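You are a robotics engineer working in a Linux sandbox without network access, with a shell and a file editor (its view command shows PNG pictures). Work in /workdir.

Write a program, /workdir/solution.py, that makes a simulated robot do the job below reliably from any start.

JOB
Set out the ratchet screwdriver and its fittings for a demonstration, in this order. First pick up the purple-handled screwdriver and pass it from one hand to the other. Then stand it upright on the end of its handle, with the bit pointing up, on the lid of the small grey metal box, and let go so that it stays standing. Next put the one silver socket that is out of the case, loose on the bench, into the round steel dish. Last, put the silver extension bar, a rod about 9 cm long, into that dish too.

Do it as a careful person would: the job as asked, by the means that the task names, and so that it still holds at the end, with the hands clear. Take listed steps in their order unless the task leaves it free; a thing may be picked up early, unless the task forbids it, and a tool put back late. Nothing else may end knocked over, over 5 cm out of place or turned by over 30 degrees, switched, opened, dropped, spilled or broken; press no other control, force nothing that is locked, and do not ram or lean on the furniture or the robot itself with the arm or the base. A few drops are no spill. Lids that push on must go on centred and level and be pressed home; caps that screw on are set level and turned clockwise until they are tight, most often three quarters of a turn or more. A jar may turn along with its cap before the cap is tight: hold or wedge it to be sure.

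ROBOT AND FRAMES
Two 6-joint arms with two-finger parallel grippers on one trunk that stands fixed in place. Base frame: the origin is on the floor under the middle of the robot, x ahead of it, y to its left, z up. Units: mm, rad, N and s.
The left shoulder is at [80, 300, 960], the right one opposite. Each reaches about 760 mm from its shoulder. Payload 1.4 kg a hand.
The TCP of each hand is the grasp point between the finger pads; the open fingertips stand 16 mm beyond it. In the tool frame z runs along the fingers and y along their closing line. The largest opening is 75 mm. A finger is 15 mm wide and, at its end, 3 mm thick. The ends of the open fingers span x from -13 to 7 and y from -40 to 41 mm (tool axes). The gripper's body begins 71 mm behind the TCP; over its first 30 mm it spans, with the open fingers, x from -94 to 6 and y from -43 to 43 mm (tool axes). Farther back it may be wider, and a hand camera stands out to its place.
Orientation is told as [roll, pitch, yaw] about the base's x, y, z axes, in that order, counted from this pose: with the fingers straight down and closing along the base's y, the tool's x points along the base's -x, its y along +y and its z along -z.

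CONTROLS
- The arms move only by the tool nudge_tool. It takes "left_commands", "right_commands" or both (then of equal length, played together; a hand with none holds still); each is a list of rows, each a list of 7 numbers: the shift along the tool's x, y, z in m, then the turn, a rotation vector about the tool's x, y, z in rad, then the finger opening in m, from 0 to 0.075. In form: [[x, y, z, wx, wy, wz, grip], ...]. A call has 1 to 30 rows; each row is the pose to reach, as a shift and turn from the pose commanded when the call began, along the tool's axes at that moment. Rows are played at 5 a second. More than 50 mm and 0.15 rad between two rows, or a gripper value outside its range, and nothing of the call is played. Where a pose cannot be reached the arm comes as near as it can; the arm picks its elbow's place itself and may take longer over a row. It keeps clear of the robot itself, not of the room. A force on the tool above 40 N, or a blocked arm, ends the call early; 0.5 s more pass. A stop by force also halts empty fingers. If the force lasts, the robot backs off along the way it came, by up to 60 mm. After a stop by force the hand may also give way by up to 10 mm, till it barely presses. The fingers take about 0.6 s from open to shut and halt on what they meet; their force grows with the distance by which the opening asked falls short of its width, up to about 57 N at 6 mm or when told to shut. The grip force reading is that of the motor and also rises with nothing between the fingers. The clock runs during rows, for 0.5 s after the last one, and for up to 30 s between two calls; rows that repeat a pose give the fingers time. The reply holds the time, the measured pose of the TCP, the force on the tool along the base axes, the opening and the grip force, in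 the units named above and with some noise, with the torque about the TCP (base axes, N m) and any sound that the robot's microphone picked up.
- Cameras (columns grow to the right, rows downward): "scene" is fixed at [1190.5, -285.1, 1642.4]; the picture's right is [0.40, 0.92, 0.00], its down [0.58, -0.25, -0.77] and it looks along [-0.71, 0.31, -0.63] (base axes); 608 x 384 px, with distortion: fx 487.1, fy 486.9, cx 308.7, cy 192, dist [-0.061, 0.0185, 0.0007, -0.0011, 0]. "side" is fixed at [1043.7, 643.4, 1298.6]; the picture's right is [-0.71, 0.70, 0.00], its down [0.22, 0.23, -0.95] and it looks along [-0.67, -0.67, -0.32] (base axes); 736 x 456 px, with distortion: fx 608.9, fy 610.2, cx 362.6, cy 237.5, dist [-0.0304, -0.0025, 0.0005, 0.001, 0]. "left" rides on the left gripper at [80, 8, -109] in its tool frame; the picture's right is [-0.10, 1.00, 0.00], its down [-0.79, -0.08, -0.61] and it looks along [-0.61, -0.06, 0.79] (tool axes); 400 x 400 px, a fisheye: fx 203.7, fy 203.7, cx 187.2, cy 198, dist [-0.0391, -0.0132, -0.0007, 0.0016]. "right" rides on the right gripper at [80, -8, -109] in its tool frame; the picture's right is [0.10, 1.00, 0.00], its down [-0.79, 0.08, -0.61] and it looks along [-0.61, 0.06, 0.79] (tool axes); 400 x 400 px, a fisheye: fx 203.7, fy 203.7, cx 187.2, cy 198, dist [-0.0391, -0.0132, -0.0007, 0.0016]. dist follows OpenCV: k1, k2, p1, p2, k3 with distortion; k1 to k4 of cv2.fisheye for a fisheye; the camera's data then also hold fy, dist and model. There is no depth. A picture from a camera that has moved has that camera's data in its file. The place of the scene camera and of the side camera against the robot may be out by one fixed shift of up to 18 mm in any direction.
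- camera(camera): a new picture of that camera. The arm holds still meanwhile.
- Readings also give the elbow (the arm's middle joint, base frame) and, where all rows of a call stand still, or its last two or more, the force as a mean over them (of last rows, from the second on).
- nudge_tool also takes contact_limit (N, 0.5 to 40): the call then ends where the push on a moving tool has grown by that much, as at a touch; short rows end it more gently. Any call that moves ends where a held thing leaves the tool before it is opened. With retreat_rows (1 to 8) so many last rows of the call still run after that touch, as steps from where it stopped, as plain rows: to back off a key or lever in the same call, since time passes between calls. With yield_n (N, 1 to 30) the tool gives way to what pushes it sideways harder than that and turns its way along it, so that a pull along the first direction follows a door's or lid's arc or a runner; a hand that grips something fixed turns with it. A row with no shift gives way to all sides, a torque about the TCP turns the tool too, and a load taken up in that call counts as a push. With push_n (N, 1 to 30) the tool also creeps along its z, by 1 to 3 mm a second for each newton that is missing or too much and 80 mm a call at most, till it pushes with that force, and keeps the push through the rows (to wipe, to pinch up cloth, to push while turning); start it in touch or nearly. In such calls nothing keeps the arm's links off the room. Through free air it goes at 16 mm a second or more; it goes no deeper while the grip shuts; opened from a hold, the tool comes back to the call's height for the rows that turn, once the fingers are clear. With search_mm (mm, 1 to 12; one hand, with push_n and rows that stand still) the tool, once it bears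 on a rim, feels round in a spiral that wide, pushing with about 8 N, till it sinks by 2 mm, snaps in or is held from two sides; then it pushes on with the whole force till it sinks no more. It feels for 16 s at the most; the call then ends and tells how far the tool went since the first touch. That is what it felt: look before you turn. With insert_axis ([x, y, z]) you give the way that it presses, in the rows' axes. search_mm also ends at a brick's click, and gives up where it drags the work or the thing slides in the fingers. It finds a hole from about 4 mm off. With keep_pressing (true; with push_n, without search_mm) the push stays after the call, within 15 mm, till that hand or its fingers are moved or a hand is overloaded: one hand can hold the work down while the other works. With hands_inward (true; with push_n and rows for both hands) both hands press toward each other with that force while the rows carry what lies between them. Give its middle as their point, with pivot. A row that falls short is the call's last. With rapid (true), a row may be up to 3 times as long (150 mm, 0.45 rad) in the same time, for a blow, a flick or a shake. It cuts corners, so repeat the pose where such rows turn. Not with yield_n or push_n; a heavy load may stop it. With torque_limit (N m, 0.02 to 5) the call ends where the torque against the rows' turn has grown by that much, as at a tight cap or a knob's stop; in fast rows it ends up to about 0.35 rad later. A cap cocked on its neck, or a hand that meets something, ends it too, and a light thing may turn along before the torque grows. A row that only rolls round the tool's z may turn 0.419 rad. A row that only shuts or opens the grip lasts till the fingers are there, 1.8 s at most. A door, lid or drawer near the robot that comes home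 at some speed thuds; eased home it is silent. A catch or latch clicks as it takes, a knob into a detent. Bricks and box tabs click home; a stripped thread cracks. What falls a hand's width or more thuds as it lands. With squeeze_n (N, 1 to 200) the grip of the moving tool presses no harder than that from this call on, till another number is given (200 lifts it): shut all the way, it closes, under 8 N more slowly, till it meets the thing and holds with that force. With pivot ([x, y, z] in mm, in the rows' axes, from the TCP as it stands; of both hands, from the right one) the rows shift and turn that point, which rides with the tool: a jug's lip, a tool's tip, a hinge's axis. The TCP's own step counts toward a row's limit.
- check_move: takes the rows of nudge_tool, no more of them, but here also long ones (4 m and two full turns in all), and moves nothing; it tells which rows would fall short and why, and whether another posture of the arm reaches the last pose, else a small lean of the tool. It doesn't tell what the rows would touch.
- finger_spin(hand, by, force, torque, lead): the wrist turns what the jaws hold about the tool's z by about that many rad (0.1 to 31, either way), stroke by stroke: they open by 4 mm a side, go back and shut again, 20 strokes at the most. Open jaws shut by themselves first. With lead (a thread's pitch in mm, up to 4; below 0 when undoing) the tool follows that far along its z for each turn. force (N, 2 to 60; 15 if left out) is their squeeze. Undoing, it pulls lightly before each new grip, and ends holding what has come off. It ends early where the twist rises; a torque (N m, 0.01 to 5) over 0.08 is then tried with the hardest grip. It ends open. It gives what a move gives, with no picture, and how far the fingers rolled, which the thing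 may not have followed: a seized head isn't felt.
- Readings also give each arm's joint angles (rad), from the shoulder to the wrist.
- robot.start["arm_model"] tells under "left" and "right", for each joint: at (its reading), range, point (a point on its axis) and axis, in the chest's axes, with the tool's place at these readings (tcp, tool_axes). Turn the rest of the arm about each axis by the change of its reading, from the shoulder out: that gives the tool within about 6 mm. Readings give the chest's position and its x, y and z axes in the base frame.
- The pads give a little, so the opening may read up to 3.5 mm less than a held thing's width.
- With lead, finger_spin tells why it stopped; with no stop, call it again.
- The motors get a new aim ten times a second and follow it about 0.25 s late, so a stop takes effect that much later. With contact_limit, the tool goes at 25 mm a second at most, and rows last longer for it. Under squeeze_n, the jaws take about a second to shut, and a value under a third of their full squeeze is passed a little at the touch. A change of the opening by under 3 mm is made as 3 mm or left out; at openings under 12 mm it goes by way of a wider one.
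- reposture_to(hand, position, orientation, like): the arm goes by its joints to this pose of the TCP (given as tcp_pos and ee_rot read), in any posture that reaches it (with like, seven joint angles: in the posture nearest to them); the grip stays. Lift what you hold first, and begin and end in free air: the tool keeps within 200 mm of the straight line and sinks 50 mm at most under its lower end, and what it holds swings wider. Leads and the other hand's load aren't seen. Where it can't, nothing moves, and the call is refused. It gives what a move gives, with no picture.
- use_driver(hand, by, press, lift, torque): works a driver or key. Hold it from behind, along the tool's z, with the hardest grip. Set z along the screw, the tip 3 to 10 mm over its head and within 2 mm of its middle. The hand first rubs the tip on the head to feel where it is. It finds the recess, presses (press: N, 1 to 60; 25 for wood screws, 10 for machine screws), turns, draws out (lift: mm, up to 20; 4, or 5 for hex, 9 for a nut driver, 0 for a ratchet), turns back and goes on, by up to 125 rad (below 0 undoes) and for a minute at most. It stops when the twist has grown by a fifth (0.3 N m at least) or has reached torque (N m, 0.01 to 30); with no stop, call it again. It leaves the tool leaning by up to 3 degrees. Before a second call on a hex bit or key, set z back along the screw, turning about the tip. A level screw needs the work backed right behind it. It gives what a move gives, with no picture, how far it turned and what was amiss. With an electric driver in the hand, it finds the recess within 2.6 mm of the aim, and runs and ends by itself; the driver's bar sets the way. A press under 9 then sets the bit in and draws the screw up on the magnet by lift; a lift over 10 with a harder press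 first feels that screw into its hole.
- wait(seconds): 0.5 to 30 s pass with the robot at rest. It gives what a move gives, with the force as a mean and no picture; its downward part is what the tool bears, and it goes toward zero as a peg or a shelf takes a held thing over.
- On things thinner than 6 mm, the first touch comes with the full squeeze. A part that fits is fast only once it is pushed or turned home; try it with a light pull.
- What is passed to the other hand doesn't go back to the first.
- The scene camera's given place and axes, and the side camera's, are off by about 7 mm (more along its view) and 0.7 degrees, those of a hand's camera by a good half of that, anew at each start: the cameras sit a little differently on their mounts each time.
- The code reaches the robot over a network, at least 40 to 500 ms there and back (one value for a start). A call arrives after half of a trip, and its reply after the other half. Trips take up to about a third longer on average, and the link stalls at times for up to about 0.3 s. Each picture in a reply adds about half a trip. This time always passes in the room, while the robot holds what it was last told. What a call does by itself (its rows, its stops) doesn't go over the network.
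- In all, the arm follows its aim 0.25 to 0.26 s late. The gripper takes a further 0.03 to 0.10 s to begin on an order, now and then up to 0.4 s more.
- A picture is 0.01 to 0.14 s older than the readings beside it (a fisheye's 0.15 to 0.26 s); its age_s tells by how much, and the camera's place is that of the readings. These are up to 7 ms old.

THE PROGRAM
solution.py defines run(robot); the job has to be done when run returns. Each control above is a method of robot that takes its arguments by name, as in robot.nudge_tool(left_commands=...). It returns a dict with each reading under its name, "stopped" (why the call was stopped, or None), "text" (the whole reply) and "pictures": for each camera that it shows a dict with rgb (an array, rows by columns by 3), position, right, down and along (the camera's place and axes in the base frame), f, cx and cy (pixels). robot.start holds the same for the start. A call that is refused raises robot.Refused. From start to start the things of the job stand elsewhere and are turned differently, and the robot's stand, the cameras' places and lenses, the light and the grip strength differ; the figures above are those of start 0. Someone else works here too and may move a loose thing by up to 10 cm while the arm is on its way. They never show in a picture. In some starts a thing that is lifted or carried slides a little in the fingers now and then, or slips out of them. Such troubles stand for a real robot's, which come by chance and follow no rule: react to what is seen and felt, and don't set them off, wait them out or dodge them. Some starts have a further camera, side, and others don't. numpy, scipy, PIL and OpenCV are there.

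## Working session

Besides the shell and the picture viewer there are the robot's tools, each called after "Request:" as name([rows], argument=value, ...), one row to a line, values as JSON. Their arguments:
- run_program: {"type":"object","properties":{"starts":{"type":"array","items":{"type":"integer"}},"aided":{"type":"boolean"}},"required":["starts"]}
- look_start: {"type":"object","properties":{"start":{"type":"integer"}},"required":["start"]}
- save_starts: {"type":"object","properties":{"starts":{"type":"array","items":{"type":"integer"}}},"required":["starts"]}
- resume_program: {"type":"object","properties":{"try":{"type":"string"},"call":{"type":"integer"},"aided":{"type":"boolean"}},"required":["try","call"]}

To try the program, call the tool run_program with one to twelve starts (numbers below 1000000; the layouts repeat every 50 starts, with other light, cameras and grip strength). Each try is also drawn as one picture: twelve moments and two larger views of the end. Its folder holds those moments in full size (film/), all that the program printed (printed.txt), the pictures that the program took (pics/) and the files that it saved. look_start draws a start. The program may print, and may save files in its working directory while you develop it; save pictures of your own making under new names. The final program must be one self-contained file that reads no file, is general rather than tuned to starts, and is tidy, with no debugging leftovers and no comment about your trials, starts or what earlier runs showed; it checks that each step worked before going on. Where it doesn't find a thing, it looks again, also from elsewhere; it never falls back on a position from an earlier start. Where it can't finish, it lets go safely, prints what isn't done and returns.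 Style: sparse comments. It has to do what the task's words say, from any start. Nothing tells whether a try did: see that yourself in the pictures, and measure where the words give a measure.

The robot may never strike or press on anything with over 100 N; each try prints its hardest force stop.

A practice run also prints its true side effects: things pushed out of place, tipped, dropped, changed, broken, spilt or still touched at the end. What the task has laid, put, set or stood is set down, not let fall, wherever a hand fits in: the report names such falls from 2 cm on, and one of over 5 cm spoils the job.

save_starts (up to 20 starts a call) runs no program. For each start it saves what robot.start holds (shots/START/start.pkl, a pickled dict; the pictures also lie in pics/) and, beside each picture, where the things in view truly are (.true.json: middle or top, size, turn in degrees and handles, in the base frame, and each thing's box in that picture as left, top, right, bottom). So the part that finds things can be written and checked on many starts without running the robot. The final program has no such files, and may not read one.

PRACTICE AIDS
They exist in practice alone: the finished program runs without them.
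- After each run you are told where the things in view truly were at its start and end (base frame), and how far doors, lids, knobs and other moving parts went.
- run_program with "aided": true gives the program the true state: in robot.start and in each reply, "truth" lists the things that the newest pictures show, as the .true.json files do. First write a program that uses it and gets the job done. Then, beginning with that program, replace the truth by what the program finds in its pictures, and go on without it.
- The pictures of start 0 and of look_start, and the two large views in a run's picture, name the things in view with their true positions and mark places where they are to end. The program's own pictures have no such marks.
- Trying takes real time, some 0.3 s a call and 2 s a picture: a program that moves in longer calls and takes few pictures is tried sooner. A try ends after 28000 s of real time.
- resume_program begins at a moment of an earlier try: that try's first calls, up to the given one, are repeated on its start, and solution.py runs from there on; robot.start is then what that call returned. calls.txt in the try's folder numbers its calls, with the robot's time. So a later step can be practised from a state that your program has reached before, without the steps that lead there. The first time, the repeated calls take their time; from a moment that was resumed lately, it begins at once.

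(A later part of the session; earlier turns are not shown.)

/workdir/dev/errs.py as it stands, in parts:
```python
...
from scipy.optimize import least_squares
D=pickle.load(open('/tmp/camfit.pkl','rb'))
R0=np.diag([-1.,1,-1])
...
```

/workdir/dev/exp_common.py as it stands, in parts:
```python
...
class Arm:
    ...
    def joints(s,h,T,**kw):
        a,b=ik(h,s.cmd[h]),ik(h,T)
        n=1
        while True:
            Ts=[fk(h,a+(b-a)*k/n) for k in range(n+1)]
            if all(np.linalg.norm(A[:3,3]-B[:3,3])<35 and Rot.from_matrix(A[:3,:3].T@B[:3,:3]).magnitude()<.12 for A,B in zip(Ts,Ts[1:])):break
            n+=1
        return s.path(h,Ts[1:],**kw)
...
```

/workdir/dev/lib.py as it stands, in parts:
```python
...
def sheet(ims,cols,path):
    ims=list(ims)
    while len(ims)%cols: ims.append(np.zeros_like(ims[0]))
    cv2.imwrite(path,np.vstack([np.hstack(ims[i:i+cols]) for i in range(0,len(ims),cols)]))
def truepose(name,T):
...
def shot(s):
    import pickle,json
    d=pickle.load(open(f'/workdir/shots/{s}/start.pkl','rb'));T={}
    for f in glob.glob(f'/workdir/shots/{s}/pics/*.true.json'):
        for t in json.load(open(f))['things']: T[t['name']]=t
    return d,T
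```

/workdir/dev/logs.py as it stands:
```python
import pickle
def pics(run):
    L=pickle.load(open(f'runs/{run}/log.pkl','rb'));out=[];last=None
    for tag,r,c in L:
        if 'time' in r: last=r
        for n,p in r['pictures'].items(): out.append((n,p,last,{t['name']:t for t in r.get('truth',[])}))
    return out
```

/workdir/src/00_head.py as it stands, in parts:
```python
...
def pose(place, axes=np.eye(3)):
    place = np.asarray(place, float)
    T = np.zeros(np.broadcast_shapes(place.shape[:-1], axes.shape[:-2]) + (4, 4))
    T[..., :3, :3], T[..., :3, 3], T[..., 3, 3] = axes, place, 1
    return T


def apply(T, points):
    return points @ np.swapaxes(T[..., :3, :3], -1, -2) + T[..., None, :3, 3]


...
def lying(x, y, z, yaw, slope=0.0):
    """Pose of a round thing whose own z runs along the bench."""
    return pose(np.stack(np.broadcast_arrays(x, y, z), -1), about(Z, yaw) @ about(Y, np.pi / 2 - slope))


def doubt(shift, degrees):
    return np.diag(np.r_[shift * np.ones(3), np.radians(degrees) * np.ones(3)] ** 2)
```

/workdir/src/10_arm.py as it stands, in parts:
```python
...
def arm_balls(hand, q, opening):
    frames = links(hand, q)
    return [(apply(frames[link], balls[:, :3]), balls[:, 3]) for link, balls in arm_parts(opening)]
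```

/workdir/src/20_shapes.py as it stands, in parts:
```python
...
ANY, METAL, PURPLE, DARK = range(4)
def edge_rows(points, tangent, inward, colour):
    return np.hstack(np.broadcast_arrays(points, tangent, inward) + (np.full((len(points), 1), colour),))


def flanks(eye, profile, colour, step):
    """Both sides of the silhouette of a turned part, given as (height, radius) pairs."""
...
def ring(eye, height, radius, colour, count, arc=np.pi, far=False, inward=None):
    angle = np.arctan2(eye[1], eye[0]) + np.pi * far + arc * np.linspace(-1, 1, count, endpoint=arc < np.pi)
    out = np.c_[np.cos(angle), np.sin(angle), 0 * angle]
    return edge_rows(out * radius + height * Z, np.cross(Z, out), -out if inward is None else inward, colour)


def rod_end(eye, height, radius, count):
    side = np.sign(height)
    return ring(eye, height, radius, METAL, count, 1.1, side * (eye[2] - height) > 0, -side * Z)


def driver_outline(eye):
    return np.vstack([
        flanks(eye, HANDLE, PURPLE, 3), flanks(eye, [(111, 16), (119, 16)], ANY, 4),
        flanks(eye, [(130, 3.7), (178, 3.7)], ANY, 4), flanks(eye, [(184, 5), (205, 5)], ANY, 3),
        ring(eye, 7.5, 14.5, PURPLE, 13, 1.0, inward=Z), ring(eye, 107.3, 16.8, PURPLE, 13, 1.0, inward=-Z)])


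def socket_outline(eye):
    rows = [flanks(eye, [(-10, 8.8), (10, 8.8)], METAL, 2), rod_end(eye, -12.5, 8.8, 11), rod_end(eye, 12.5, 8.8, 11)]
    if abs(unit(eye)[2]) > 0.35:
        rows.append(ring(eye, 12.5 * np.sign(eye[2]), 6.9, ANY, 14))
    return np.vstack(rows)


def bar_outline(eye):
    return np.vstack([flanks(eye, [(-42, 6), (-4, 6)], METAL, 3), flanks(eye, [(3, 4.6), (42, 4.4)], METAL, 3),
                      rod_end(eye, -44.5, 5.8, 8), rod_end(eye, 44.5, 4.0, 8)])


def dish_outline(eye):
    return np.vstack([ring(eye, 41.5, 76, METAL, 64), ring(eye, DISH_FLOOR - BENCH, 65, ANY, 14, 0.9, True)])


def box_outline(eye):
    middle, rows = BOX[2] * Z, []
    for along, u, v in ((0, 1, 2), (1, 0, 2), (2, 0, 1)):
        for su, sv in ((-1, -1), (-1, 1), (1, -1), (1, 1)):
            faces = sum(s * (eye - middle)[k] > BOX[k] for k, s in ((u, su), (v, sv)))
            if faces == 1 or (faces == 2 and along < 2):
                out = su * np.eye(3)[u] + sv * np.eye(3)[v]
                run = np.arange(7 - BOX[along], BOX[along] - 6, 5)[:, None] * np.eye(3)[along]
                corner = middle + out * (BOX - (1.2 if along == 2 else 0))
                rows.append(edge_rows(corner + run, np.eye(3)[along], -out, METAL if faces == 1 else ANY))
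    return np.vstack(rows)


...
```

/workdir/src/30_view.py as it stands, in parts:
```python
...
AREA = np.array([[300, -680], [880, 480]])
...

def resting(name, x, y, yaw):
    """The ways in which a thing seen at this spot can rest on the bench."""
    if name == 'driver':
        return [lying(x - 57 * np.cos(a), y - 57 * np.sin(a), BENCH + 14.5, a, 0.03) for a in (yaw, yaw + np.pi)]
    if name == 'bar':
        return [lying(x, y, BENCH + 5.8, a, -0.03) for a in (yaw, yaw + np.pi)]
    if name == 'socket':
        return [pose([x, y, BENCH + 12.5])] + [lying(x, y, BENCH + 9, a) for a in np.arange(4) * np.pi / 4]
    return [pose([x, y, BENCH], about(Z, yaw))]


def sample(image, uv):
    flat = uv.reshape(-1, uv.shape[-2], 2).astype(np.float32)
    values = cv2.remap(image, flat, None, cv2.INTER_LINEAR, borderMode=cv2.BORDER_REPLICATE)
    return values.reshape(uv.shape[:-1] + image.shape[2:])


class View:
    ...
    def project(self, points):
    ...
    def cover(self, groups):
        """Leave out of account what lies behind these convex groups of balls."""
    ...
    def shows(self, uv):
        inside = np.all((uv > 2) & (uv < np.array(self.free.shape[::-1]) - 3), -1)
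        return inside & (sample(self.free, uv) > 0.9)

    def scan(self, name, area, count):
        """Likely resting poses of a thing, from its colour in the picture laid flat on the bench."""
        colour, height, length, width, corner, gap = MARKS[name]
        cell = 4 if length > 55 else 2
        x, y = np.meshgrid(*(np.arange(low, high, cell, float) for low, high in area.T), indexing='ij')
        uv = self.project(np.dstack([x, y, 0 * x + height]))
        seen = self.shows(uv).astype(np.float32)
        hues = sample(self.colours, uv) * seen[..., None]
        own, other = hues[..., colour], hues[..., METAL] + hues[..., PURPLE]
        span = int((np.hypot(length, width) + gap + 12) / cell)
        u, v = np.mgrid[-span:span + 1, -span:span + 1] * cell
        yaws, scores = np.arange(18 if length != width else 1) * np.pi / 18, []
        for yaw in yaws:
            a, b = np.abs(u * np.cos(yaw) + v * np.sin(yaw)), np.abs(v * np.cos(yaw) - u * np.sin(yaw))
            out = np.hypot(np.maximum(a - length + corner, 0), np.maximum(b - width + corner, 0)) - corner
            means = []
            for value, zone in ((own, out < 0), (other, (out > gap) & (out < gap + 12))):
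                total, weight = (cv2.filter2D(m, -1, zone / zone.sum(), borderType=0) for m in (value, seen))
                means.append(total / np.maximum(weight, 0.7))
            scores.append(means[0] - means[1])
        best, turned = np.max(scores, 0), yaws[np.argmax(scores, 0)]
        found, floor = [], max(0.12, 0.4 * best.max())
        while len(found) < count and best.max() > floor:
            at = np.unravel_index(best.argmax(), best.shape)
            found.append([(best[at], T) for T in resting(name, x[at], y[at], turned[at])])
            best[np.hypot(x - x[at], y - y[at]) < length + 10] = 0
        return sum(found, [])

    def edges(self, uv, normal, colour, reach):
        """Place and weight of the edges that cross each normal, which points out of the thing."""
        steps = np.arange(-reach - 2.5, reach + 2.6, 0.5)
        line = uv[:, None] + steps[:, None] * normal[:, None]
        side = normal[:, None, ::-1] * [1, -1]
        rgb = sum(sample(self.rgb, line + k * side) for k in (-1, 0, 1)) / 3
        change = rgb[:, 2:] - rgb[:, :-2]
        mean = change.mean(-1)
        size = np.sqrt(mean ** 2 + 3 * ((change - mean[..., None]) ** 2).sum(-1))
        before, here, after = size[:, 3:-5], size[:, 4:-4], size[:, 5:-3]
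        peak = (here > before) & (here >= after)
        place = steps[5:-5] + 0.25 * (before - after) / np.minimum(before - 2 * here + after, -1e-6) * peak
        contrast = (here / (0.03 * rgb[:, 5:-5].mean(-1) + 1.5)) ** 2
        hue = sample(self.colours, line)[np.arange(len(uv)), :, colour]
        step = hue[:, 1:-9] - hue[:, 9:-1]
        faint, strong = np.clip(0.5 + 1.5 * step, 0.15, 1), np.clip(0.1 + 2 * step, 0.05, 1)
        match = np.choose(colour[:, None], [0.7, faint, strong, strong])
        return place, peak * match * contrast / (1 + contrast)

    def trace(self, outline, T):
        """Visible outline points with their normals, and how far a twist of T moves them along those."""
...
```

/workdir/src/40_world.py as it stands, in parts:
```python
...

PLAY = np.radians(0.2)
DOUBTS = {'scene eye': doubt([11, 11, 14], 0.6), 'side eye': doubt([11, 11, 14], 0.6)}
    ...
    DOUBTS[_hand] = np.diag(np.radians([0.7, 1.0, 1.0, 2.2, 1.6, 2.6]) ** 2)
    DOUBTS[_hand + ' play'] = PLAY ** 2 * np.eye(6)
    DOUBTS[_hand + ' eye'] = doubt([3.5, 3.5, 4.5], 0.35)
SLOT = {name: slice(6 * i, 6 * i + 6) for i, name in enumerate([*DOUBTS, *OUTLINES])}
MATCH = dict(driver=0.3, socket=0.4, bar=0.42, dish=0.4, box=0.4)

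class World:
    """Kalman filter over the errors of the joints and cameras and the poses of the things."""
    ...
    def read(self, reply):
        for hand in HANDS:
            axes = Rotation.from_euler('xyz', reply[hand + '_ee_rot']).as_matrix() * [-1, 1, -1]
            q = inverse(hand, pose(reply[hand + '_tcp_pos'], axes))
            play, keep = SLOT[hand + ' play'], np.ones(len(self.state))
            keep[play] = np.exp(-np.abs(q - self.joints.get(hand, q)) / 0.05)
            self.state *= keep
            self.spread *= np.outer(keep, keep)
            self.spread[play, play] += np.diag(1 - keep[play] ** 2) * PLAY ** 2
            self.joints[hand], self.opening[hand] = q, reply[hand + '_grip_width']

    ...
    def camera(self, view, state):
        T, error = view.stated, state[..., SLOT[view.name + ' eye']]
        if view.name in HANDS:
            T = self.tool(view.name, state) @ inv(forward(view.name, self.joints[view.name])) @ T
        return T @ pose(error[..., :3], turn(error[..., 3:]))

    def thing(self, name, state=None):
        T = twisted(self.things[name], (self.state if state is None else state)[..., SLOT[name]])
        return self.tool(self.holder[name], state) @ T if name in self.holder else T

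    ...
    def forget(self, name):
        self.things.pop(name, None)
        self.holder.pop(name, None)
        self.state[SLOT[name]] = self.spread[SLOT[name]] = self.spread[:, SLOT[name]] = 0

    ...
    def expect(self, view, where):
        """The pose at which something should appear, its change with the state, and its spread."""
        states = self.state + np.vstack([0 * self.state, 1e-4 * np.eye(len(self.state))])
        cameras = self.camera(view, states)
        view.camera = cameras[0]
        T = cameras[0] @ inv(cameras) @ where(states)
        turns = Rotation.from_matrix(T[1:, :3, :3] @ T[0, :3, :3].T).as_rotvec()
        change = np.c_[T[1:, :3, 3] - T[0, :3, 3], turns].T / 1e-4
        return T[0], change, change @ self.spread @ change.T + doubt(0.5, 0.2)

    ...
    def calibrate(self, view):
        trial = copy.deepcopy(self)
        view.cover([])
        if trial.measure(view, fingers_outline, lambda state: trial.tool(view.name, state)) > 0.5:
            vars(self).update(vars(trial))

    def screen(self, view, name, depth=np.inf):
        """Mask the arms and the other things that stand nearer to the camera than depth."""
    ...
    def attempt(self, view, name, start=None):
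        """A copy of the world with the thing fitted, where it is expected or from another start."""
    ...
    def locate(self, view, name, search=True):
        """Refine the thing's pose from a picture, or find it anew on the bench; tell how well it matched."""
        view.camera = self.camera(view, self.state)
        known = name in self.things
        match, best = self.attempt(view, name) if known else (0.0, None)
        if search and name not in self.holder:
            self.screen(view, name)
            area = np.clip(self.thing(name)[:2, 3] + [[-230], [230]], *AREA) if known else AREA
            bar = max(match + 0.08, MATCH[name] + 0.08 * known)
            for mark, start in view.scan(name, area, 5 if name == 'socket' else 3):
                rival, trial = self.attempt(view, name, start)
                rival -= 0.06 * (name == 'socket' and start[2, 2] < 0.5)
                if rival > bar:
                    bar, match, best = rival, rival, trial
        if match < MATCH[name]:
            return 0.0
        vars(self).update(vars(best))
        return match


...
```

View /tmp/a.png

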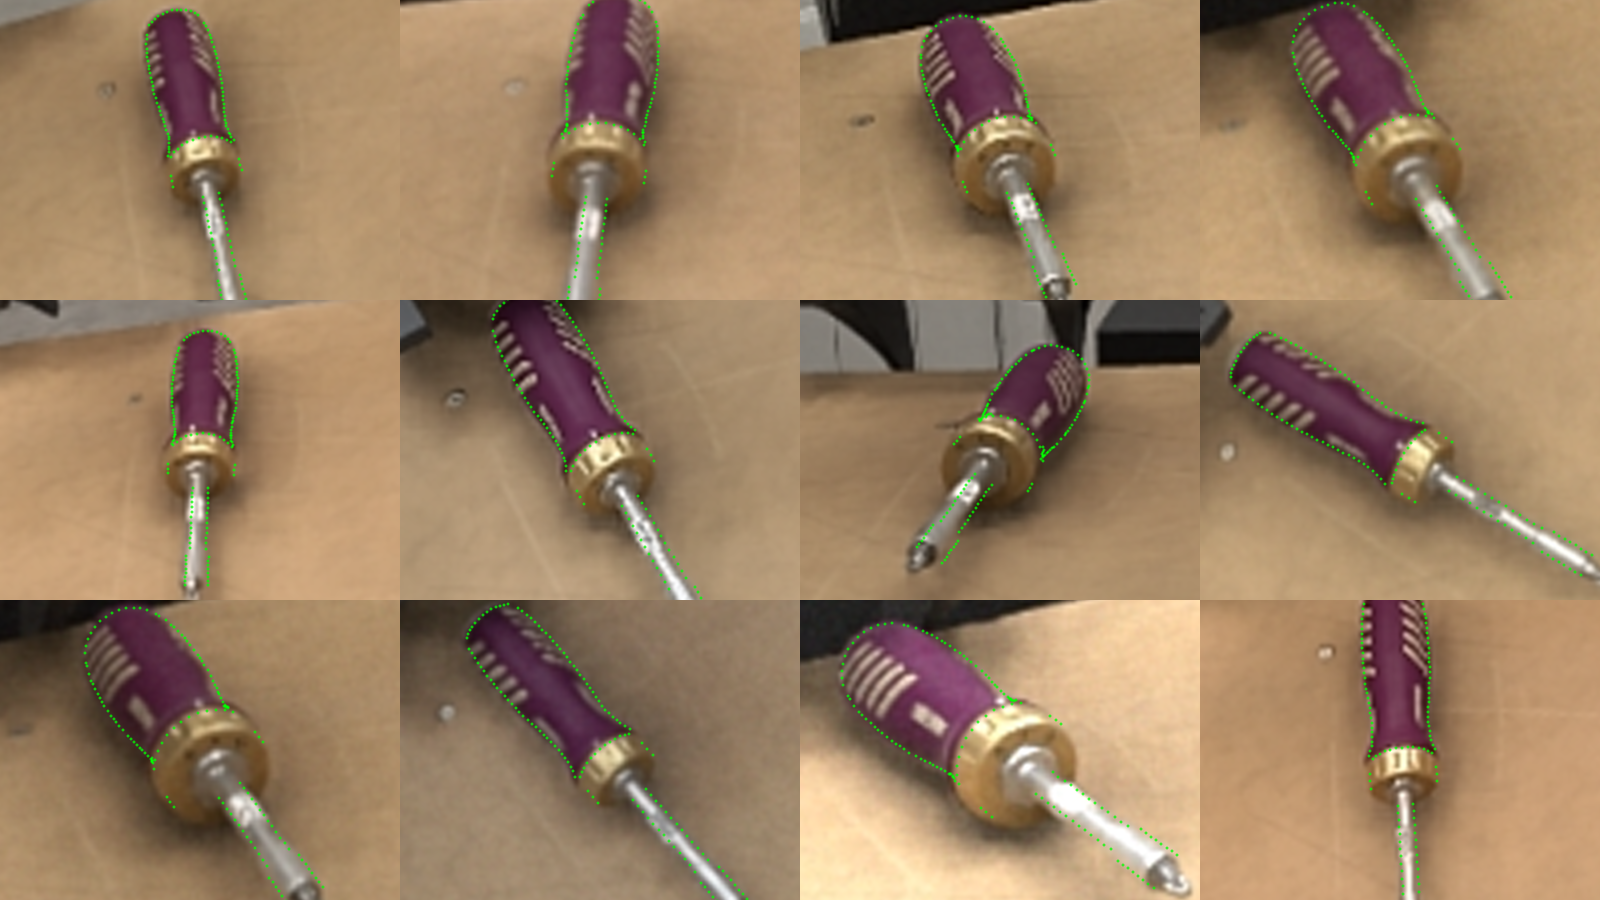

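```bash
cd /workdir; python3 - <<'E'
s=open('src/30_view.py').read()
a=s.index("    def scan(");b=s.index("    def edges(")
s=s[:a]+'''    def hues(self, x, y, z):
        """How metal, how purple and how well seen these places are."""
        uv = self.project(np.stack(np.broadcast_arrays(x, y, z), -1))
        seen = self.shows(uv).astype(np.float32)
        colours = sample(self.colours, uv) * seen[..., None]
        return colours[..., METAL], colours[..., PURPLE], seen

    def shaft(self, x, y):
        """How plainly a shaft leads away from a handle at this spot, and its bearing."""
        yaw, run = np.arange(120)[:, None] * np.pi / 60, np.arange(85, 155, 7)
        left, middle, right = (self.hues(x + run * np.cos(yaw) - side * np.sin(yaw),
                                         y + run * np.sin(yaw) + side * np.cos(yaw), BENCH + 19) for side in (-25, 0, 25))
        line = (middle[0] - np.maximum(*(metal + purple + 1 - seen for metal, purple, seen in (left, right)))).mean(1)
        return line.max(), yaw[line.argmax(), 0]

    def scan(self, name, area, count=4):
        """Likely resting poses of a thing, from its colour against the plain bench around it."""
        height, length, width, corner, gap = MARKS[name]
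        cell = 4 if length > 55 else 2
        x, y = np.meshgrid(*(np.arange(low, high, cell, float) for low, high in area.T), indexing='ij')
        metal, purple, seen = self.hues(x, y, height)
        own, other = purple if name == 'driver' else metal, metal + purple
        span = int((np.hypot(length, width) + gap + 14) / cell)
        u, v = np.mgrid[-span:span + 1, -span:span + 1] * cell

        def mean(value, zone):
            return cv2.filter2D(value, -1, zone / zone.sum(), borderType=cv2.BORDER_CONSTANT)

        yaws, scores = np.arange(18 if length != width else 1) * np.pi / 18, []
        for yaw in yaws:
            a, b = np.abs(u * np.cos(yaw) + v * np.sin(yaw)), np.abs(v * np.cos(yaw) - u * np.sin(yaw))
            out = np.hypot(np.maximum(a - length + corner, 0), np.maximum(b - width + corner, 0)) - corner
            around = (out > gap) & (out < gap + 14)
            clutter = (mean(other, around) + 0.03) / (mean(seen, around) + 0.01)
            scores.append(mean(own, out < 0) - clutter * (1 if length > 45 else 2))
        best, turned = np.max(scores, 0), yaws[np.argmax(scores, 0)]
        found = []
        for _ in range(count):
            at = np.unravel_index(best.argmax(), best.shape)
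            mark, yaw = best[at], turned[at]
            if name == 'driver':
                line, yaw = self.shaft(x[at], y[at])
                mark = min(mark, line)
            if mark > 0.15:
                found += [(mark, T) for T in resting(name, x[at], y[at], yaw)]
            best[np.hypot(x - x[at], y - y[at]) < length + 10] = 0
        return found

'''+s[b:]
a=s.index("AREA =");b=s.index("def resting")
s=s[:a]+'''AREA = np.array([[280, -700], [920, 500]])
# Seen from above: height, half length, half width, corner radius, gap to the plain bench around it.
MARKS = dict(box=(LID, 60, 40, 4, 4), dish=(DISH_RIM, 75, 75, 75, 4), socket=(BENCH + 20, 9, 9, 9, 9),
             bar=(BENCH + 6, 44, 5, 2, 7), driver=(BENCH + 16, 50, 14, 6, 10))


'''+s[b:]
s=s.replace("return [lying(x - 57 * np.cos(a), y - 57 * np.sin(a), BENCH + 14.5, a, 0.03) for a in (yaw, yaw + np.pi)]","return [lying(x - 57 * np.cos(yaw), y - 57 * np.sin(yaw), BENCH + 14.5, yaw, 0.03)]")
open('src/30_view.py','w').write(s)
s=open('src/20_shapes.py').read()
s=s.replace("[(111, 16), (119, 16)]","[(111, 17), (119, 17)]")
open('src/20_shapes.py','w').write(s)
E
python3 dev/t_cand.py
```

```text
== driver at truth [0.27 0.42 0.56 0.71]
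 true 0.00/0.00 0.15/0.45 0.26/0.43 0.49/0.38 0.38/0.49 0.42/0.46 0.45/0.43 0.59/0.38 0.47/0.49 0.49/0.47 0.60/0.39 0.52/0.46 0.63/0.39 0.59/0.42
 false 0.22/0.29@13:442,-401 0.20/0.30@18:445,-501 0.20/0.30@19:442,-303 0.17/0.31@16:817,75 0.19/0.26@29:441,-301 0.21/0.21@17:441,-401 0.22/0.20@1:396,-298 0.17/0.25@5:440,-303 0.20/0.20@10:441,-250 0.19/0.22@0:438,-352 0.17/0.23@22:446,-251 0.16/0.25@4:443,-301
== socket at truth [0.39 0.53 0.59 0.7 ]
 true 0.00/0.00 0.00/0.00 0.00/0.00 0.00/0.00 0.00/0.00 0.00/0.00 0.00/0.00 0.00/0.00 0.00/0.00 0.00/0.00 0.00/0.00 0.00/0.00 0.00/0.00 0.20/0.55
 false 0.58/0.82@9:893,-478 0.59/0.75@28:863,-559 0.76/0.57@20:890,-468 0.76/0.56@20:877,-476 0.58/0.68@9:898,-482 0.58/0.66@7:345,314 0.59/0.64@21:344,287 0.59/0.61@28:860,-564 0.51/0.67@27:864,-710 0.47/0.69@7:367,-347 0.54/0.56@28:701,-568 0.55/0.55@19:705,-619
== bar at truth [0.42 0.53 0.59 0.71]
 true 0.80/0.45 0.83/0.45 0.80/0.47 0.75/0.54 0.77/0.55 0.80/0.53 0.83/0.52 0.82/0.53 0.83/0.53 0.80/0.56 0.81/0.55 0.82/0.54 0.82/0.55 0.76/0.60
 false 0.75/0.69@28:857,-600 0.75/0.66@28:857,-599 0.63/0.78@9:887,-520 0.64/0.54@23:908,-525 0.63/0.55@23:901,-612 0.50/0.68@19:854,-650 0.62/0.53@11:897,-425 0.62/0.49@27:906,-483 0.41/0.69@25:348,-512 0.55/0.51@1:293,360 0.54/0.51@13:849,-303 0.57/0.47@27:907,-573
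== dish at truth [0.68 0.7  0.77 0.81]
 true 0.81/0.73 0.80/0.74 0.82/0.74 0.79/0.77 0.89/0.68 0.90/0.69 0.89/0.69 0.81/0.77 0.85/0.74 0.92/0.69 0.85/0.75 0.91/0.71 0.85/0.77 0.92/0.71
 false 0.47/0.28@2:331,-524 0.40/0.32@12:893,-555 0.31/0.41@16:326,-454 0.43/0.27@18:308,170 0.41/0.27@18:334,-199 0.42/0.26@5:322,-593 0.58/0.18@18:305,433 0.46/0.20@6:337,455 0.56/0.17@20:331,422 0.52/0.17@21:331,451 0.27/0.32@3:864,-196 0.29/0.29@11:857,-139
== box at truth [0.53 0.6  0.64 0.7 ]
 true 0.00/0.00 0.48/0.60 0.42/0.68 0.47/0.67 0.63/0.54 0.57/0.63 0.62/0.57 0.60/0.61 0.63/0.61 0.86/0.55 0.77/0.63 0.79/0.62 0.79/0.64 0.91/0.59
 false 0.60/0.49@12:892,-580 0.50/0.54@26:898,-585 0.65/0.40@9:306,-56 0.52/0.48@9:858,-185 0.53/0.48@29:341,182 0.50/0.48@12:861,-35 0.50/0.46@28:858,-41 0.50/0.45@23:863,-185 0.47/0.48@19:859,-93 0.52/0.43@8:856,-186 0.64/0.35@29:363,423 0.54/0.41@26:356,429
```

```bash
cd /workdir; python3 - <<'E'
s=open('src/30_view.py').read()
s=s.replace("        found = []\n        for _ in range(count):","        best[np.hypot(x - BASES['left'][0], np.abs(y) - BASES['left'][1]) > 740 + 100 * (name == 'dish')] = 0\n        found = []\n        for _ in range(count):")
open('src/30_view.py','w').write(s)
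s=open('src/40_world.py').read()
a=s.index("        match, best = self.attempt(view, name) if known");b=s.index("        vars(self).update(vars(best))")
s=s[:a]+'''        match, best = self.attempt(view, name) if known else (0.0, None)
        if search and name not in self.holder:
            self.screen(view, name)
            area = np.clip(self.thing(name)[:2, 3] + [[-230], [230]], *AREA) if known else AREA
            leader = match + 0.38 if match > MATCH[name] else MATCH[name] + 0.15
            for mark, start in view.scan(name, area):
                rival, trial = self.attempt(view, name, start)
                merit = rival + 0.4 * mark - 0.06 * (name == 'socket' and start[2, 2] < 0.5)
                if rival > MATCH[name] and merit > leader:
                    leader, match, best = merit, rival, trial
        if match <= MATCH[name]:
            return 0.0
'''+s[b:]
s=s.replace("MATCH = dict(driver=0.3, socket=0.4, bar=0.42, dish=0.4, box=0.4)","MATCH = dict(driver=0.33, socket=0.42, bar=0.42, dish=0.5, box=0.48)")
open('src/40_world.py','w').write(s)
E
cat > dev/t_seq.py <<'E'
exec(open('dev/lib.py').read())
import logs,time
for run in sys.argv[1:]:
    d,T=shot(int(run.split('start')[1]));w=World();w.read(d)
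    P=[(c,d['pictures'][c],d,T) for c in('scene','side','left','right')]+logs.pics(run)
    for i,(c,p,r,_) in enumerate(P):
        if i>9 and c=='left' and i%4 or i>30: continue
        w.read(r);v=View(c,p);t0=time.time()
        if not v.usable: continue
        if c in HANDS: w.calibrate(v)
        line=f'{c:5s}'
        for n in('box','dish','driver','bar','socket') if i not in(2,3) else ():
            m=w.locate(v,n)
            line+=f' | {n[:2]} {m:.2f} '+(' '.join('%4.0f'%x for x in w.thing(n)[:3,3]-truepose(n,T)[:3,3])+('r' if abs(w.thing(n)[:3,2]@truepose(n,T)[:3,2]-1)>.1 else ' ') if n in w.things else ' '*15)
        print(line,'%.1f'%(time.time()-t0))
    for h in HANDS: print(h,np.degrees(w.state[SLOT[h]]),np.degrees(np.sqrt(np.diag(w.spread)[SLOT[h]])),w.state[SLOT[h+' eye']][:3])
E
python3 dev/t_seq.py 006_start0 006_start15
```

```text
scene | bo 0.63  -24   -2    0  | di 0.83  -26    4   -0  | dr 0.42  -26   -8   -0  | ba 0.62  -26   -2   -0  | so 0.61  -28   -1   -0  2.6
side  | bo 0.64  -21    2    0  | di 0.81  -17    1   -0  | dr 0.69  -19   -5   -0  | ba 0.59  -18   -2   -1  | so 0.64  -19    0   -0  1.0
left  0.0
right 0.0
left  | bo 0.69   -9   -0    0  | di 0.69   -2   -1    0  | dr 0.00   -8   -8    0  | ba 0.82   -6   -3   -0  | so 0.00   -5   -3   -0  0.8
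left  | bo 0.63   -6   -3   -0  | di 0.71   -2   -2    0  | dr 0.58   -7  -10    0  | ba 0.71   -5   -5   -0  | so 0.62   -6   -5   -0  0.8
left  | bo 0.70   -6   -4    0  | di 0.75   -1   -3    0  | dr 0.00   -5  -11    0  | ba 0.71   -3   -6   -0  | so 0.62   -4   -6   -0  0.8
left  | bo 0.77   -4   -4    0  | di 0.78    1   -3    1  | dr 0.00   -4  -12    0  | ba 0.66   -1   -8   -1  | so 0.68   -3   -6   -0  0.8
left  | bo 0.71   -4   -4    0  | di 0.77    2   -4    1  | dr 0.00   -4  -13    0  | ba 0.58   -0   -8   -1  | so 0.51   -3   -6   -0  1.0
left  | bo 0.67   -3   -5    0  | di 0.74    2   -4    1  | dr 0.00   -3  -13    0  | ba 0.64    1   -9   -1  | so 0.57   -2   -6   -0  1.0
left  | bo 0.83   -3   -5    0  | di 0.83    3   -4    1  | dr 0.00   -3  -13    0  | ba 0.73    2   -9   -1  | so 0.00   -2   -6   -0  0.7
left  | bo 0.67   -2   -5    0  | di 0.74    3   -4    1  | dr 0.00   -3  -13    0  | ba 0.67    2   -9   -1  | so 0.58   -2   -6   -0  0.8
left  | bo 0.71   -2   -5    0  | di 0.78    4   -4    1  | dr 0.00   -3  -13    0  | ba 0.66    2   -9   -1  | so 0.00   -2   -7   -0  0.7
left  | bo 0.71   -2   -5    0  | di 0.81    4   -4    1  | dr 0.62   -3  -13    0  | ba 0.79    1   -8   -1  | so 0.57   -2   -6   -0  0.9
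right | bo 0.60   -1   -3    0  | di 0.63    6    3    0  | dr 0.00    4   -9    0  | ba 0.77    6   -2   -0  | so 0.58    2   -2   -0  1.1
right | bo 0.58    1    2   -0  | di 0.70    8   11    0  | dr 0.00   12   -3    0  | ba 0.00   11    5   -0  | so 0.00    6    3   -0  0.8
right | bo 0.61    3    5    0  | di 0.63    8   12    0  | dr 0.00   13   -3    0  | ba 0.00   11    6   -0  | so 0.42    6    6   -3r 0.8
right | bo 0.70    4    6    0  | di 0.74    9   13    0  | dr 0.00   14   -2    0  | ba 0.57   13    7   -0  | so 0.00    7    7   -3r 0.7
right | bo 0.55    4    7    0  | di 0.67    9   16    0  | dr 0.00   17   -1    1  | ba 0.00   14    9   -0  | so 0.00    8    8   -3r 0.7
left [ 1.66  0.48 -0.84  1.92 -0.18 -4.84] [0.2  0.3  0.43 0.28 0.15 0.21] [-3.34 -1.37 -4.05]
right [ 0.57 -1.57  0.63 -2.2  -1.54  2.71] [0.2  0.35 0.51 0.34 0.27 0.26] [-1.06  2.27 -1.72]
side  | bo 0.67  -13    3   -0  | di 0.81  -12    8   -0  | dr 0.65  -17    5   -0  | ba 0.71  -12    5   -0  | so 0.64  -15    7   -0  2.1
left  0.0
right 0.0
left  | bo 0.00  -15    7    0  | di 0.80    4    4   -0  | dr 0.68   -4   -3   -0  | ba 0.59    4   -5   -1  | so 0.58    5   -8    0  0.9
left  | bo 0.97   -2   -4   -0  | di 0.77    1   -5    1  | dr 0.50   -3   -8   -0  | ba 0.62   -2   -6   -1  | so 0.53   -2   -8   -0  0.8
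left  | bo 0.68   -2   -5    0  | di 0.76    4   -5    1  | dr 0.00    0   -8    0  | ba 0.71    2   -7   -1  | so 0.00    1   -8   -0  0.6
left  | bo 0.77   -0   -5    0  | di 0.77    5   -6    1  | dr 0.71    0   -9    0  | ba 0.60    3   -8   -1  | so 0.45    2   -9   -0  0.9
left  | bo 0.60    1   -5    0  | di 0.73    6   -6    0  | dr 0.50    2  -10    0  | ba 0.64    5   -8   -1  | so 0.66    4  -10   -0  0.7
left  | bo 0.59    2   -5    0  | di 0.72    7   -7    0  | dr 0.00    2  -10    0  | ba 0.60    5   -8   -1  | so 0.66    4  -10   -0  0.7
left  | bo 0.65    3   -5    0  | di 0.76    8   -7    0  | dr 0.00    3  -10    0  | ba 0.59    6   -9   -1  | so 0.59    4  -10   -0  0.7
left  | bo 0.00    3   -5    0  | di 0.77    8   -7    1  | dr 0.61    3  -10    0  | ba 0.63    6   -9   -1  | so 0.66    4  -10   -0  0.7
left  | bo 0.76    2   -5    0  | di 0.79    8   -7    0  | dr 0.00    2  -10    0  | ba 0.55    6   -9   -1  | so 0.69    4  -10   -0  0.7
left  | bo 0.55    2   -6    0  | di 0.77    8   -8    1  | dr 0.45    2  -11    0  | ba 0.72    6  -10   -1  | so 0.00    4  -10   -0  0.8
right | bo 0.72    2   -5    0  | di 0.81    9   -7    1  | dr 0.00    4  -11    0  | ba 0.57    7   -9   -1  | so 0.54    5  -10   -0  0.9
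right | bo 0.67    3   -5    0  | di 0.76    8   -8    0  | dr 0.00    3  -11    0  | ba 0.75    6   -9   -1  | so 0.00    5  -10   -0  0.9
right | bo 0.71    3   -5    0  | di 0.79    9   -6    1  | dr 0.00    4  -10    0  | ba 0.74    6   -8   -1  | so 0.00    5   -9   -0  0.7
right | bo 0.61    3   -4    0  | di 0.76    9   -6    0  | dr 0.00    5  -10    0  | ba 0.73    7   -7   -1  | so 0.62    6   -9   -1  0.7
right | bo 0.74    3   -5    0  | di 0.83    9   -6    1  | dr 0.00    5  -10    0  | ba 0.66    7   -7   -1  | so 0.00    6   -9   -1  0.7
left [ 0.55  0.16 -0.82  0.7   1.88 -1.88] [0.22 0.3  0.42 0.28 0.14 0.18] [-0.7  -0.02 -4.75]
right [ 0.02 -0.49 -0.88  2.06  1.92 -1.19] [0.21 0.37 0.5  0.32 0.26 0.26] [-0.69  1.09 -2.39]
```

```bash
cd /workdir; cat > dev/shape.py <<'E'
exec(open('dev/lib.py').read())
import logs,pickle
names='hx hy top bx by bot corner rimr rimz floorr floorz barR barr barL sockR sockH pxbias'.split()
th=np.array([60,40,43,60,40,0,1.2,76,41.5,65,13,6,4.5,44.5,8.8,12.5,0.])
def box_o(eye,t):
    rows=[];mid=21.5*Z
    for along,u,v in((0,1,2),(1,0,2),(2,0,1)):
        for su,sv in((-1,-1),(-1,1),(1,-1),(1,1)):
            faces=sum(s*(eye-mid)[k]>BOX[k] for k,s in((u,su),(v,sv)))
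            if faces==1 or(faces==2 and along<2):
                out=su*np.eye(3)[u]+sv*np.eye(3)[v];run=np.arange(7-BOX[along],BOX[along]-6,5)[:,None]*np.eye(3)[along]
                if along==2: c=mid+out*[t[3]-t[6],t[4]-t[6],0]
                elif sv>0: c=out*[t[0],t[1],t[2]]
                else: c=out*[t[3],t[4],-t[5]]
                rows.append(edge_rows(c+run,np.eye(3)[along],-out,METAL if faces==1 else ANY))
    return np.vstack(rows)
def world_o(P,t):
    def f(eye):
        R=[]
        for n,T in P.items():
            e=apply(inv(T),eye[None])[0]
            if n=='box': r=box_o(e,t)
            if n=='dish': r=np.vstack([ring(e,t[8],t[7],METAL,64),ring(e,t[10],t[9],ANY,14,.9,True)])
            if n=='bar': r=np.vstack([flanks(e,[(-42,t[11]),(-4,t[11])],METAL,3),flanks(e,[(3,t[12]+.1),(42,t[12]-.1)],METAL,3),rod_end(e,-t[13],5.8,8),rod_end(e,t[13],4,8)])
            if n=='socket': r=np.vstack([flanks(e,[(-10,t[14]),(10,t[14])],METAL,2),rod_end(e,-t[15],t[14],11),rod_end(e,t[15],t[14],11)])
            if n=='driver': r=driver_outline(e)
            r[:,:3]=apply(T,r[:,:3])-P['box'][:3,3];r[:,3:6]=r[:,3:6]@T[:3,:3].T;r[:,6:9]=r[:,6:9]@T[:3,:3].T;R.append(r)
        return np.vstack(R)
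    return f
D=pickle.load(open('/tmp/camfit.pkl','rb'));V=[]
for run in sorted({d[0] for d in D}):
    T=shot(int(run.split('start')[1]))[1];P={n:truepose(n,T) for n in OUTLINES}
    for n,p,r,_ in logs.pics(run):
        for d in D:
            if d[0]==run and d[1]==n and d[2]['time']==r['time'] and d[5]>.45:
                v=View(n,p);v.camera=d[4];w=World();w.read(r)
                v.camera=v.stated;v.cover([(c,rr+4) for c,rr in arm_balls(n,w.joints[n],75)]);v.camera=d[4];V.append((v,P))
for it in range(4):
    N=np.eye(len(th))*.3;g=np.zeros(len(th));rs=[]
    for v,P in V:
        O=pose(P['box'][:3,3]);ol=lambda e,t=th:world_o(P,t)(e+O[:3,3])
        F,info,m=v.fit(ol,O,doubt(5,1),O,4);v.camera=O@inv(F)@v.camera
        e=v.eye-O[:3,3];base=ol(e);uv0=v.project(base[:,:3]+O[:3,3]);seen=v.shows(uv0)
        uv,nr,c,J,_=v.trace(ol,O);pl,wt=v.edges(uv,nr,c,2);near=wt*np.exp(-.5*(pl/.9)**2);j=near.argmax(1);a=np.arange(len(uv));w=near[a,j];res=pl[a,j]
        A=[]
        for k in range(len(th)-1):
            t=th.copy();t[k]+=.01;b=ol(e,t)
            A.append(((v.project(b[:,:3]+O[:3,3])-uv0)[seen]*nr).sum(1)/.01 if len(b)==len(base) else 0*w)
        A=np.array(A+[0*w]).T*np.sqrt(w)[:,None];J=J*np.sqrt(w)[:,None];res=res*np.sqrt(w)
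        Q=np.linalg.qr(J)[0];A-=Q@(Q.T@A);N+=A.T@A;g+=A.T@res;rs.append(res.std())
    th=th+np.linalg.solve(N,g)*1.3;print(np.mean(rs).round(3),' '.join(f'{n}={x:.1f}' for n,x in zip(names,th)))
E
python3 dev/shape.py
```

```text
0.345 hx=60.0 hy=39.9 top=43.4 bx=59.7 by=39.9 bot=1.2 corner=0.6 rimr=74.7 rimz=42.3 floorr=62.7 floorz=15.5 barR=5.5 barr=4.1 barL=42.2 sockR=8.8 sockH=12.0 pxbias=0.0
0.317 hx=60.0 hy=39.9 top=43.9 bx=59.7 by=39.8 bot=1.8 corner=0.6 rimr=74.3 rimz=42.7 floorr=62.3 floorz=15.7 barR=5.4 barr=3.9 barL=41.9 sockR=8.8 sockH=11.3 pxbias=0.0
0.31 hx=59.9 hy=39.9 top=44.2 bx=59.6 by=39.8 bot=2.0 corner=0.5 rimr=74.2 rimz=42.9 floorr=62.1 floorz=15.9 barR=5.3 barr=3.9 barL=41.8 sockR=8.7 sockH=11.1 pxbias=0.0
0.31 hx=59.9 hy=39.9 top=44.2 bx=59.6 by=39.7 bot=2.0 corner=0.5 rimr=74.2 rimz=43.1 floorr=61.9 floorz=16.1 barR=5.3 barr=3.9 barL=41.8 sockR=8.7 sockH=11.1 pxbias=0.0
```

```bash
cd /workdir; python3 - <<'E'
s=open('src/20_shapes.py').read()
s=s.replace("ring(eye, 41.5, 76, METAL, 64), ring(eye, DISH_FLOOR - BENCH, 65, ANY, 14, 0.9, True)","ring(eye, 41.8, 74.3, METAL, 64), ring(eye, 14.5, 62.3, ANY, 14, 0.9, True)")
s=s.replace("(1.2 if along == 2 else 0)","(0.6 if along == 2 else 0)")
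s=s.replace("""[flanks(eye, [(-42, 6), (-4, 6)], METAL, 3), flanks(eye, [(3, 4.6), (42, 4.4)], METAL, 3),
                      rod_end(eye, -44.5, 5.8, 8), rod_end(eye, 44.5, 4.0, 8)]""","""[flanks(eye, [(-40, 5.6), (-4, 5.6)], METAL, 3), flanks(eye, [(3, 4.2), (39, 4.0)], METAL, 3),
                      rod_end(eye, -42.6, 5.6, 8), rod_end(eye, 42.6, 4.0, 8)]""")
s=s.replace("rod_end(eye, -12.5, 8.8, 11), rod_end(eye, 12.5, 8.8, 11)","rod_end(eye, -11.8, 8.8, 11), rod_end(eye, 11.8, 8.8, 11)")
open('src/20_shapes.py','w').write(s)
s=open('src/40_world.py').read()
s=s.replace("PLAY = np.radians(0.2)","PLAY, DRIFT = np.radians([0.25, 0.25])")
s=s.replace("""            play, keep = SLOT[hand + ' play'], np.ones(len(self.state))
            keep[play] = np.exp(-np.abs(q - self.joints.get(hand, q)) / 0.05)
""","""            moved = np.abs(q - self.joints.get(hand, q))
            play, keep = SLOT[hand + ' play'], np.ones(len(self.state))
            keep[play] = np.exp(-moved / 0.05)
""")
s=s.replace("""PLAY ** 2
            self.joints""","""PLAY ** 2
            self.spread[SLOT[hand], SLOT[hand]] += np.diag(moved) * DRIFT ** 2
            self.joints""")
s=s.replace("""        return T[0], change, change @ self.spread @ change.T + doubt(0.5, 0.2)""","""        depth = 0.008 * np.r_[T[0, :3, 3] - view.eye, 0, 0, 0]
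        return T[0], change, change @ self.spread @ change.T + doubt(0.6, 0.2) + np.outer(depth, depth)""")
open('src/40_world.py','w').write(s)
s=open('dev/t_seq.py').read()
s=s.replace("        print(line,","        if i<6 or i>25 and i%2: print(line,")
open('dev/t_seq.py','w').write(s)
E
python3 dev/t_seq.py 006_start0 006_start15 006_start9 006_start27
```

```text
scene | bo 0.64  -25   -2    0  | di 0.84  -23   -2    0  | dr 0.42  -25   -8   -0  | ba 0.65  -27   -4   -0  | so 0.65  -27   -3   -0  2.5
side  | bo 0.64  -21   -1    0  | di 0.84  -18   -1    0  | dr 0.70  -21   -4   -0  | ba 0.57  -20   -2   -0  | so 0.70  -18   -1   -0  1.1
left  0.0
right 0.0
left  | bo 0.72   -9   -2   -0  | di 0.82   -6   -2    0  | dr 0.00  -11   -5   -0  | ba 0.85  -10   -3   -0  | so 0.00   -8   -1   -0  0.8
left  | bo 0.65   -7   -2   -0  | di 0.80   -6   -3    0  | dr 0.59  -11   -6   -0  | ba 0.75  -11   -4   -0  | so 0.70  -10   -4   -0  0.9
right | bo 0.59   -1    2   -0  | di 0.78    2    8   -0  | dr 0.00    6   -1    0  | ba 0.00    3    5    0  | so 0.00    2    3   -0  0.8
right | bo 0.72    1    5    0  | di 0.79    2    9   -0  | dr 0.00    7   -0    0  | ba 0.65    5    6    0  | so 0.00    4    5   -0  0.7
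left [ 1.32  0.53 -0.97  2.33 -0.08 -4.72] [0.3  0.43 0.62 0.38 0.29 0.37] [-3.48 -1.25 -3.96]
right [ 0.47 -1.87  0.94 -1.88 -1.53  3.12] [0.26 0.42 0.63 0.43 0.36 0.36] [-1.23  2.32 -2.29]
side  | bo 0.67  -13    5   -0  | di 0.80  -11   -1    0  | dr 0.64  -16    5   -0  | ba 0.66  -11   -1    0  | so 0.69  -13    2    0  2.7
left  0.0
right 0.0
left  | bo 0.00  -13    0   -0  | di 0.80   -1   -3    0  | dr 0.67   -4    2   -0  | ba 0.63   -2   -4   -0  | so 0.58   -4   -2   -0  1.1
left  | bo 0.97   -4   -3   -0  | di 0.76   -5   -3    0  | dr 0.49   -7   -1    0  | ba 0.61   -7   -2   -1  | so 0.57   -8   -2   -0  1.1
right | bo 0.68   -0   -4    0  | di 0.79    1   -4    0  | dr 0.00   -0   -4    0  | ba 0.83    1   -4   -1  | so 0.00    0   -4   -0  0.9
right | bo 0.62    0   -3   -0  | di 0.77    2   -3    0  | dr 0.00    1   -3    0  | ba 0.82    1   -4   -0  | so 0.67    1   -4   -1  0.7
left [ 0.48 -0.03 -0.5   0.86  1.81 -1.78] [0.31 0.43 0.59 0.4  0.3  0.38] [-0.63 -0.01 -4.95]
right [ 0.06 -0.56 -0.02  1.18  1.35 -1.3 ] [0.28 0.44 0.63 0.4  0.36 0.39] [-0.86  1.01 -2.63]
scene | bo 0.62   -5   -7    0  | di 0.81   -4   -7    0  | dr 0.69   -9  -11   -0  | ba 0.89 -289 -398   -0r | so 0.47  210  -46   -4r 2.6
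side  | bo 0.85   -1   -5   -0  | di 0.83   -0   -4    0  | dr 0.72    2   -4   -0  | ba 0.00 -277 -391   -0r | so 0.72   -0   -4    0  1.2
left  0.0
right 0.0
left  | bo 0.65   -2   -4   -0  | di 0.76   -5   -1   -0  | dr 0.49   -3   -2   -0  | ba 0.00 -282 -390   -0r | so 0.67   -6   -4   -0  0.9
left  | bo 0.61   -6   -3    0  | di 0.76   -6   -0   -0  | dr 0.00   -4   -1   -0  | ba 0.00 -283 -389   -0r | so 0.00   -6   -2   -0  0.7
right | bo 0.74   -2   -0    0  | di 0.82   -2    1   -0  | dr 0.00   -1    0    0  | ba 0.00 -280 -389   -0r | so 0.58  214  -39   -4r 1.0
right | bo 0.77   -1    1    0  | di 0.80   -1    3   -0  | dr 0.53    3    1    0  | ba 0.00 -276 -388   -0r | so 0.71  214  -38   -3r 0.8
left [ 0.81  0.84 -1.47  2.66  1.04  1.44] [0.33 0.37 0.5  0.48 0.29 0.29] [-1.51  0.12  5.38]
right [ 1.38 -0.99  0.33 -0.96  1.42 -1.  ] [0.26 0.46 0.72 0.44 0.32 0.4 ] [ 1.89 -1.24 -8.01]
scene | bo 0.69    7    3    0  | di 0.77   11    8   -0  | dr 0.54   13   -2   -0  | ba 0.85   11    5   -0  | so 0.85   11  408   -3r 2.7
side  | bo 0.61    9    1    0  | di 0.81   11    4    0  | dr 0.73   11   -3   -0  | ba 0.57   11    1   -0  | so 0.00   13  404   -3r 1.1
left  0.0
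right 0.0
left  | bo 0.66    0   -3   -0  | di 0.79   -3    2    0  | dr 0.64   -4   -2   -0  | ba 0.74   -4    1   -0  | so 0.00   -2  404   -3r 1.3
left  | bo 0.64   -7   -0   -0  | di 0.75   -8    3    1  | dr 0.00   -6   -0   -0  | ba 0.58   -7    3   -0  | so 0.00   -5  405   -3r 0.7
right | bo 0.62   -5    6   -0  | di 0.80   -5    8    0  | dr 0.00   -0    3   -0  | ba 0.70   -2    9   -0  | so 0.00   -3  411   -3r 0.5
right | bo 0.63   -4    9   -0  | di 0.83   -2   13    0  | dr 0.00    7    7   -0  | ba 0.00    2   13   -0  | so 0.00 -120  299   -4r 0.5
left [ 1.6   0.88 -1.32  3.48 -0.73  0.29] [0.34 0.4  0.61 0.42 0.26 0.34] [ 2.09  1.61 -3.3 ]
right [ 1.13 -0.69  0.49 -1.49 -0.82  1.75] [0.26 0.43 0.65 0.47 0.32 0.37] [ 3.21  2.2  -0.04]
```

```bash
cd /workdir; cat > dev/t_gal.py <<'E'
exec(open('dev/lib.py').read())
import logs,pickle
rec=[]
def test(w,v,T,tag):
    for n in('bar','socket'):
        u=copy.deepcopy(w);u.forget(n);tp=truepose(n,T);v.camera=u.camera(v,u.state);u.screen(v,n);best={}
        vis=v.trace(OUTLINES[n],w.thing(n))[4]
        for mark,st in v.scan(n,AREA):
            m,t=u.attempt(v,n,st);F=t.thing(n);k=round(float(mark),5)
            if m>best.get(k,(0,))[0]: best[k]=(m,F)
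        ok=False
        for mark,(m,F) in list(best.items())+[(0,(0,w.thing(n)))]:
            good=np.linalg.norm(F[:3,3]-w.thing(n)[:3,3])<22
            if m==0 and (ok or vis<.9): continue
            ok|=good
            uv=v.project(F[None,:3,3])[0];sz=40 if n=='socket' else 80
            im=cv2.resize(cv2.getRectSubPix(v.lens['rgb'][:,:,::-1].copy(),(sz,sz),tuple(map(float,uv))),(100,100),interpolation=cv2.INTER_CUBIC)
            cv2.putText(im,'%.2f %.2f'%(mark,m),(1,10),0,.38,(0,255,0) if good else (0,0,255));cv2.putText(im,tag,(1,97),0,.35,(255,255,0))
            rec.append((n,good,mark,m,np.linalg.norm(F[:3,3]-v.eye)/v.lens['f'],im))
for s in range(30):
    d,T=shot(s)
    for c in('scene','side'):
        w=World();w.read(d);v=View(c,d['pictures'][c])
        if not v.usable: continue
        for n in OUTLINES: w.put(n,truepose(n,T),doubt([.5,.5,.3],.3))
        for n in('box','dish','driver'): w.locate(v,n,False)
        test(w,v,T,f'{s}{c[:2]}')
for s in(0,9,15,27):
    d,T=shot(s);w=World();w.read(d)
    for n in OUTLINES: w.put(n,truepose(n,T),doubt([.5,.5,.3],.3))
    for c,p,r,_ in logs.pics(f'006_start{s}')[:34:2]:
        w.read(r);v=View(c,p);w.calibrate(v)
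        for n in('dish','box','driver'): w.locate(v,n,False)
        test(w,v,T,f'{s}{c[:2]}')
ims=[]
for n in('socket','bar'):
    G=sorted([r for r in rec if r[0]==n and r[1]],key=lambda r:r[3]+.4*r[2]);B=sorted([r for r in rec if r[0]==n and not r[1]],key=lambda r:-r[3]-.4*r[2])
    print(n,len(G),'missed',sum(r[3]==0 for r in G),'false',sum(r[3]>MATCH[n] for r in B),'true merit',np.percentile([r[3]+.4*r[2] for r in G if r[3]],[5,25,50,75]))
    z=np.zeros((100,100,3),np.uint8)
    ims+=([r[5] for r in B]+[z]*32)[:32 if n=='socket' else 16]+[G[i][5] for i in np.linspace(0,len(G)-1,48 if n=='socket' else 16).astype(int)]
sheet(ims,16,'/tmp/a.png')
E
time python3 dev/t_gal.py
```

```text
socket 103 missed 6 false 69 true merit [0.6  0.84 0.89 0.93]
bar 119 missed 0 false 57 true merit [0.84 0.9  0.95 1.  ]
real	3m4.977s
user	4m7.935s
sys	0m1.514s
```

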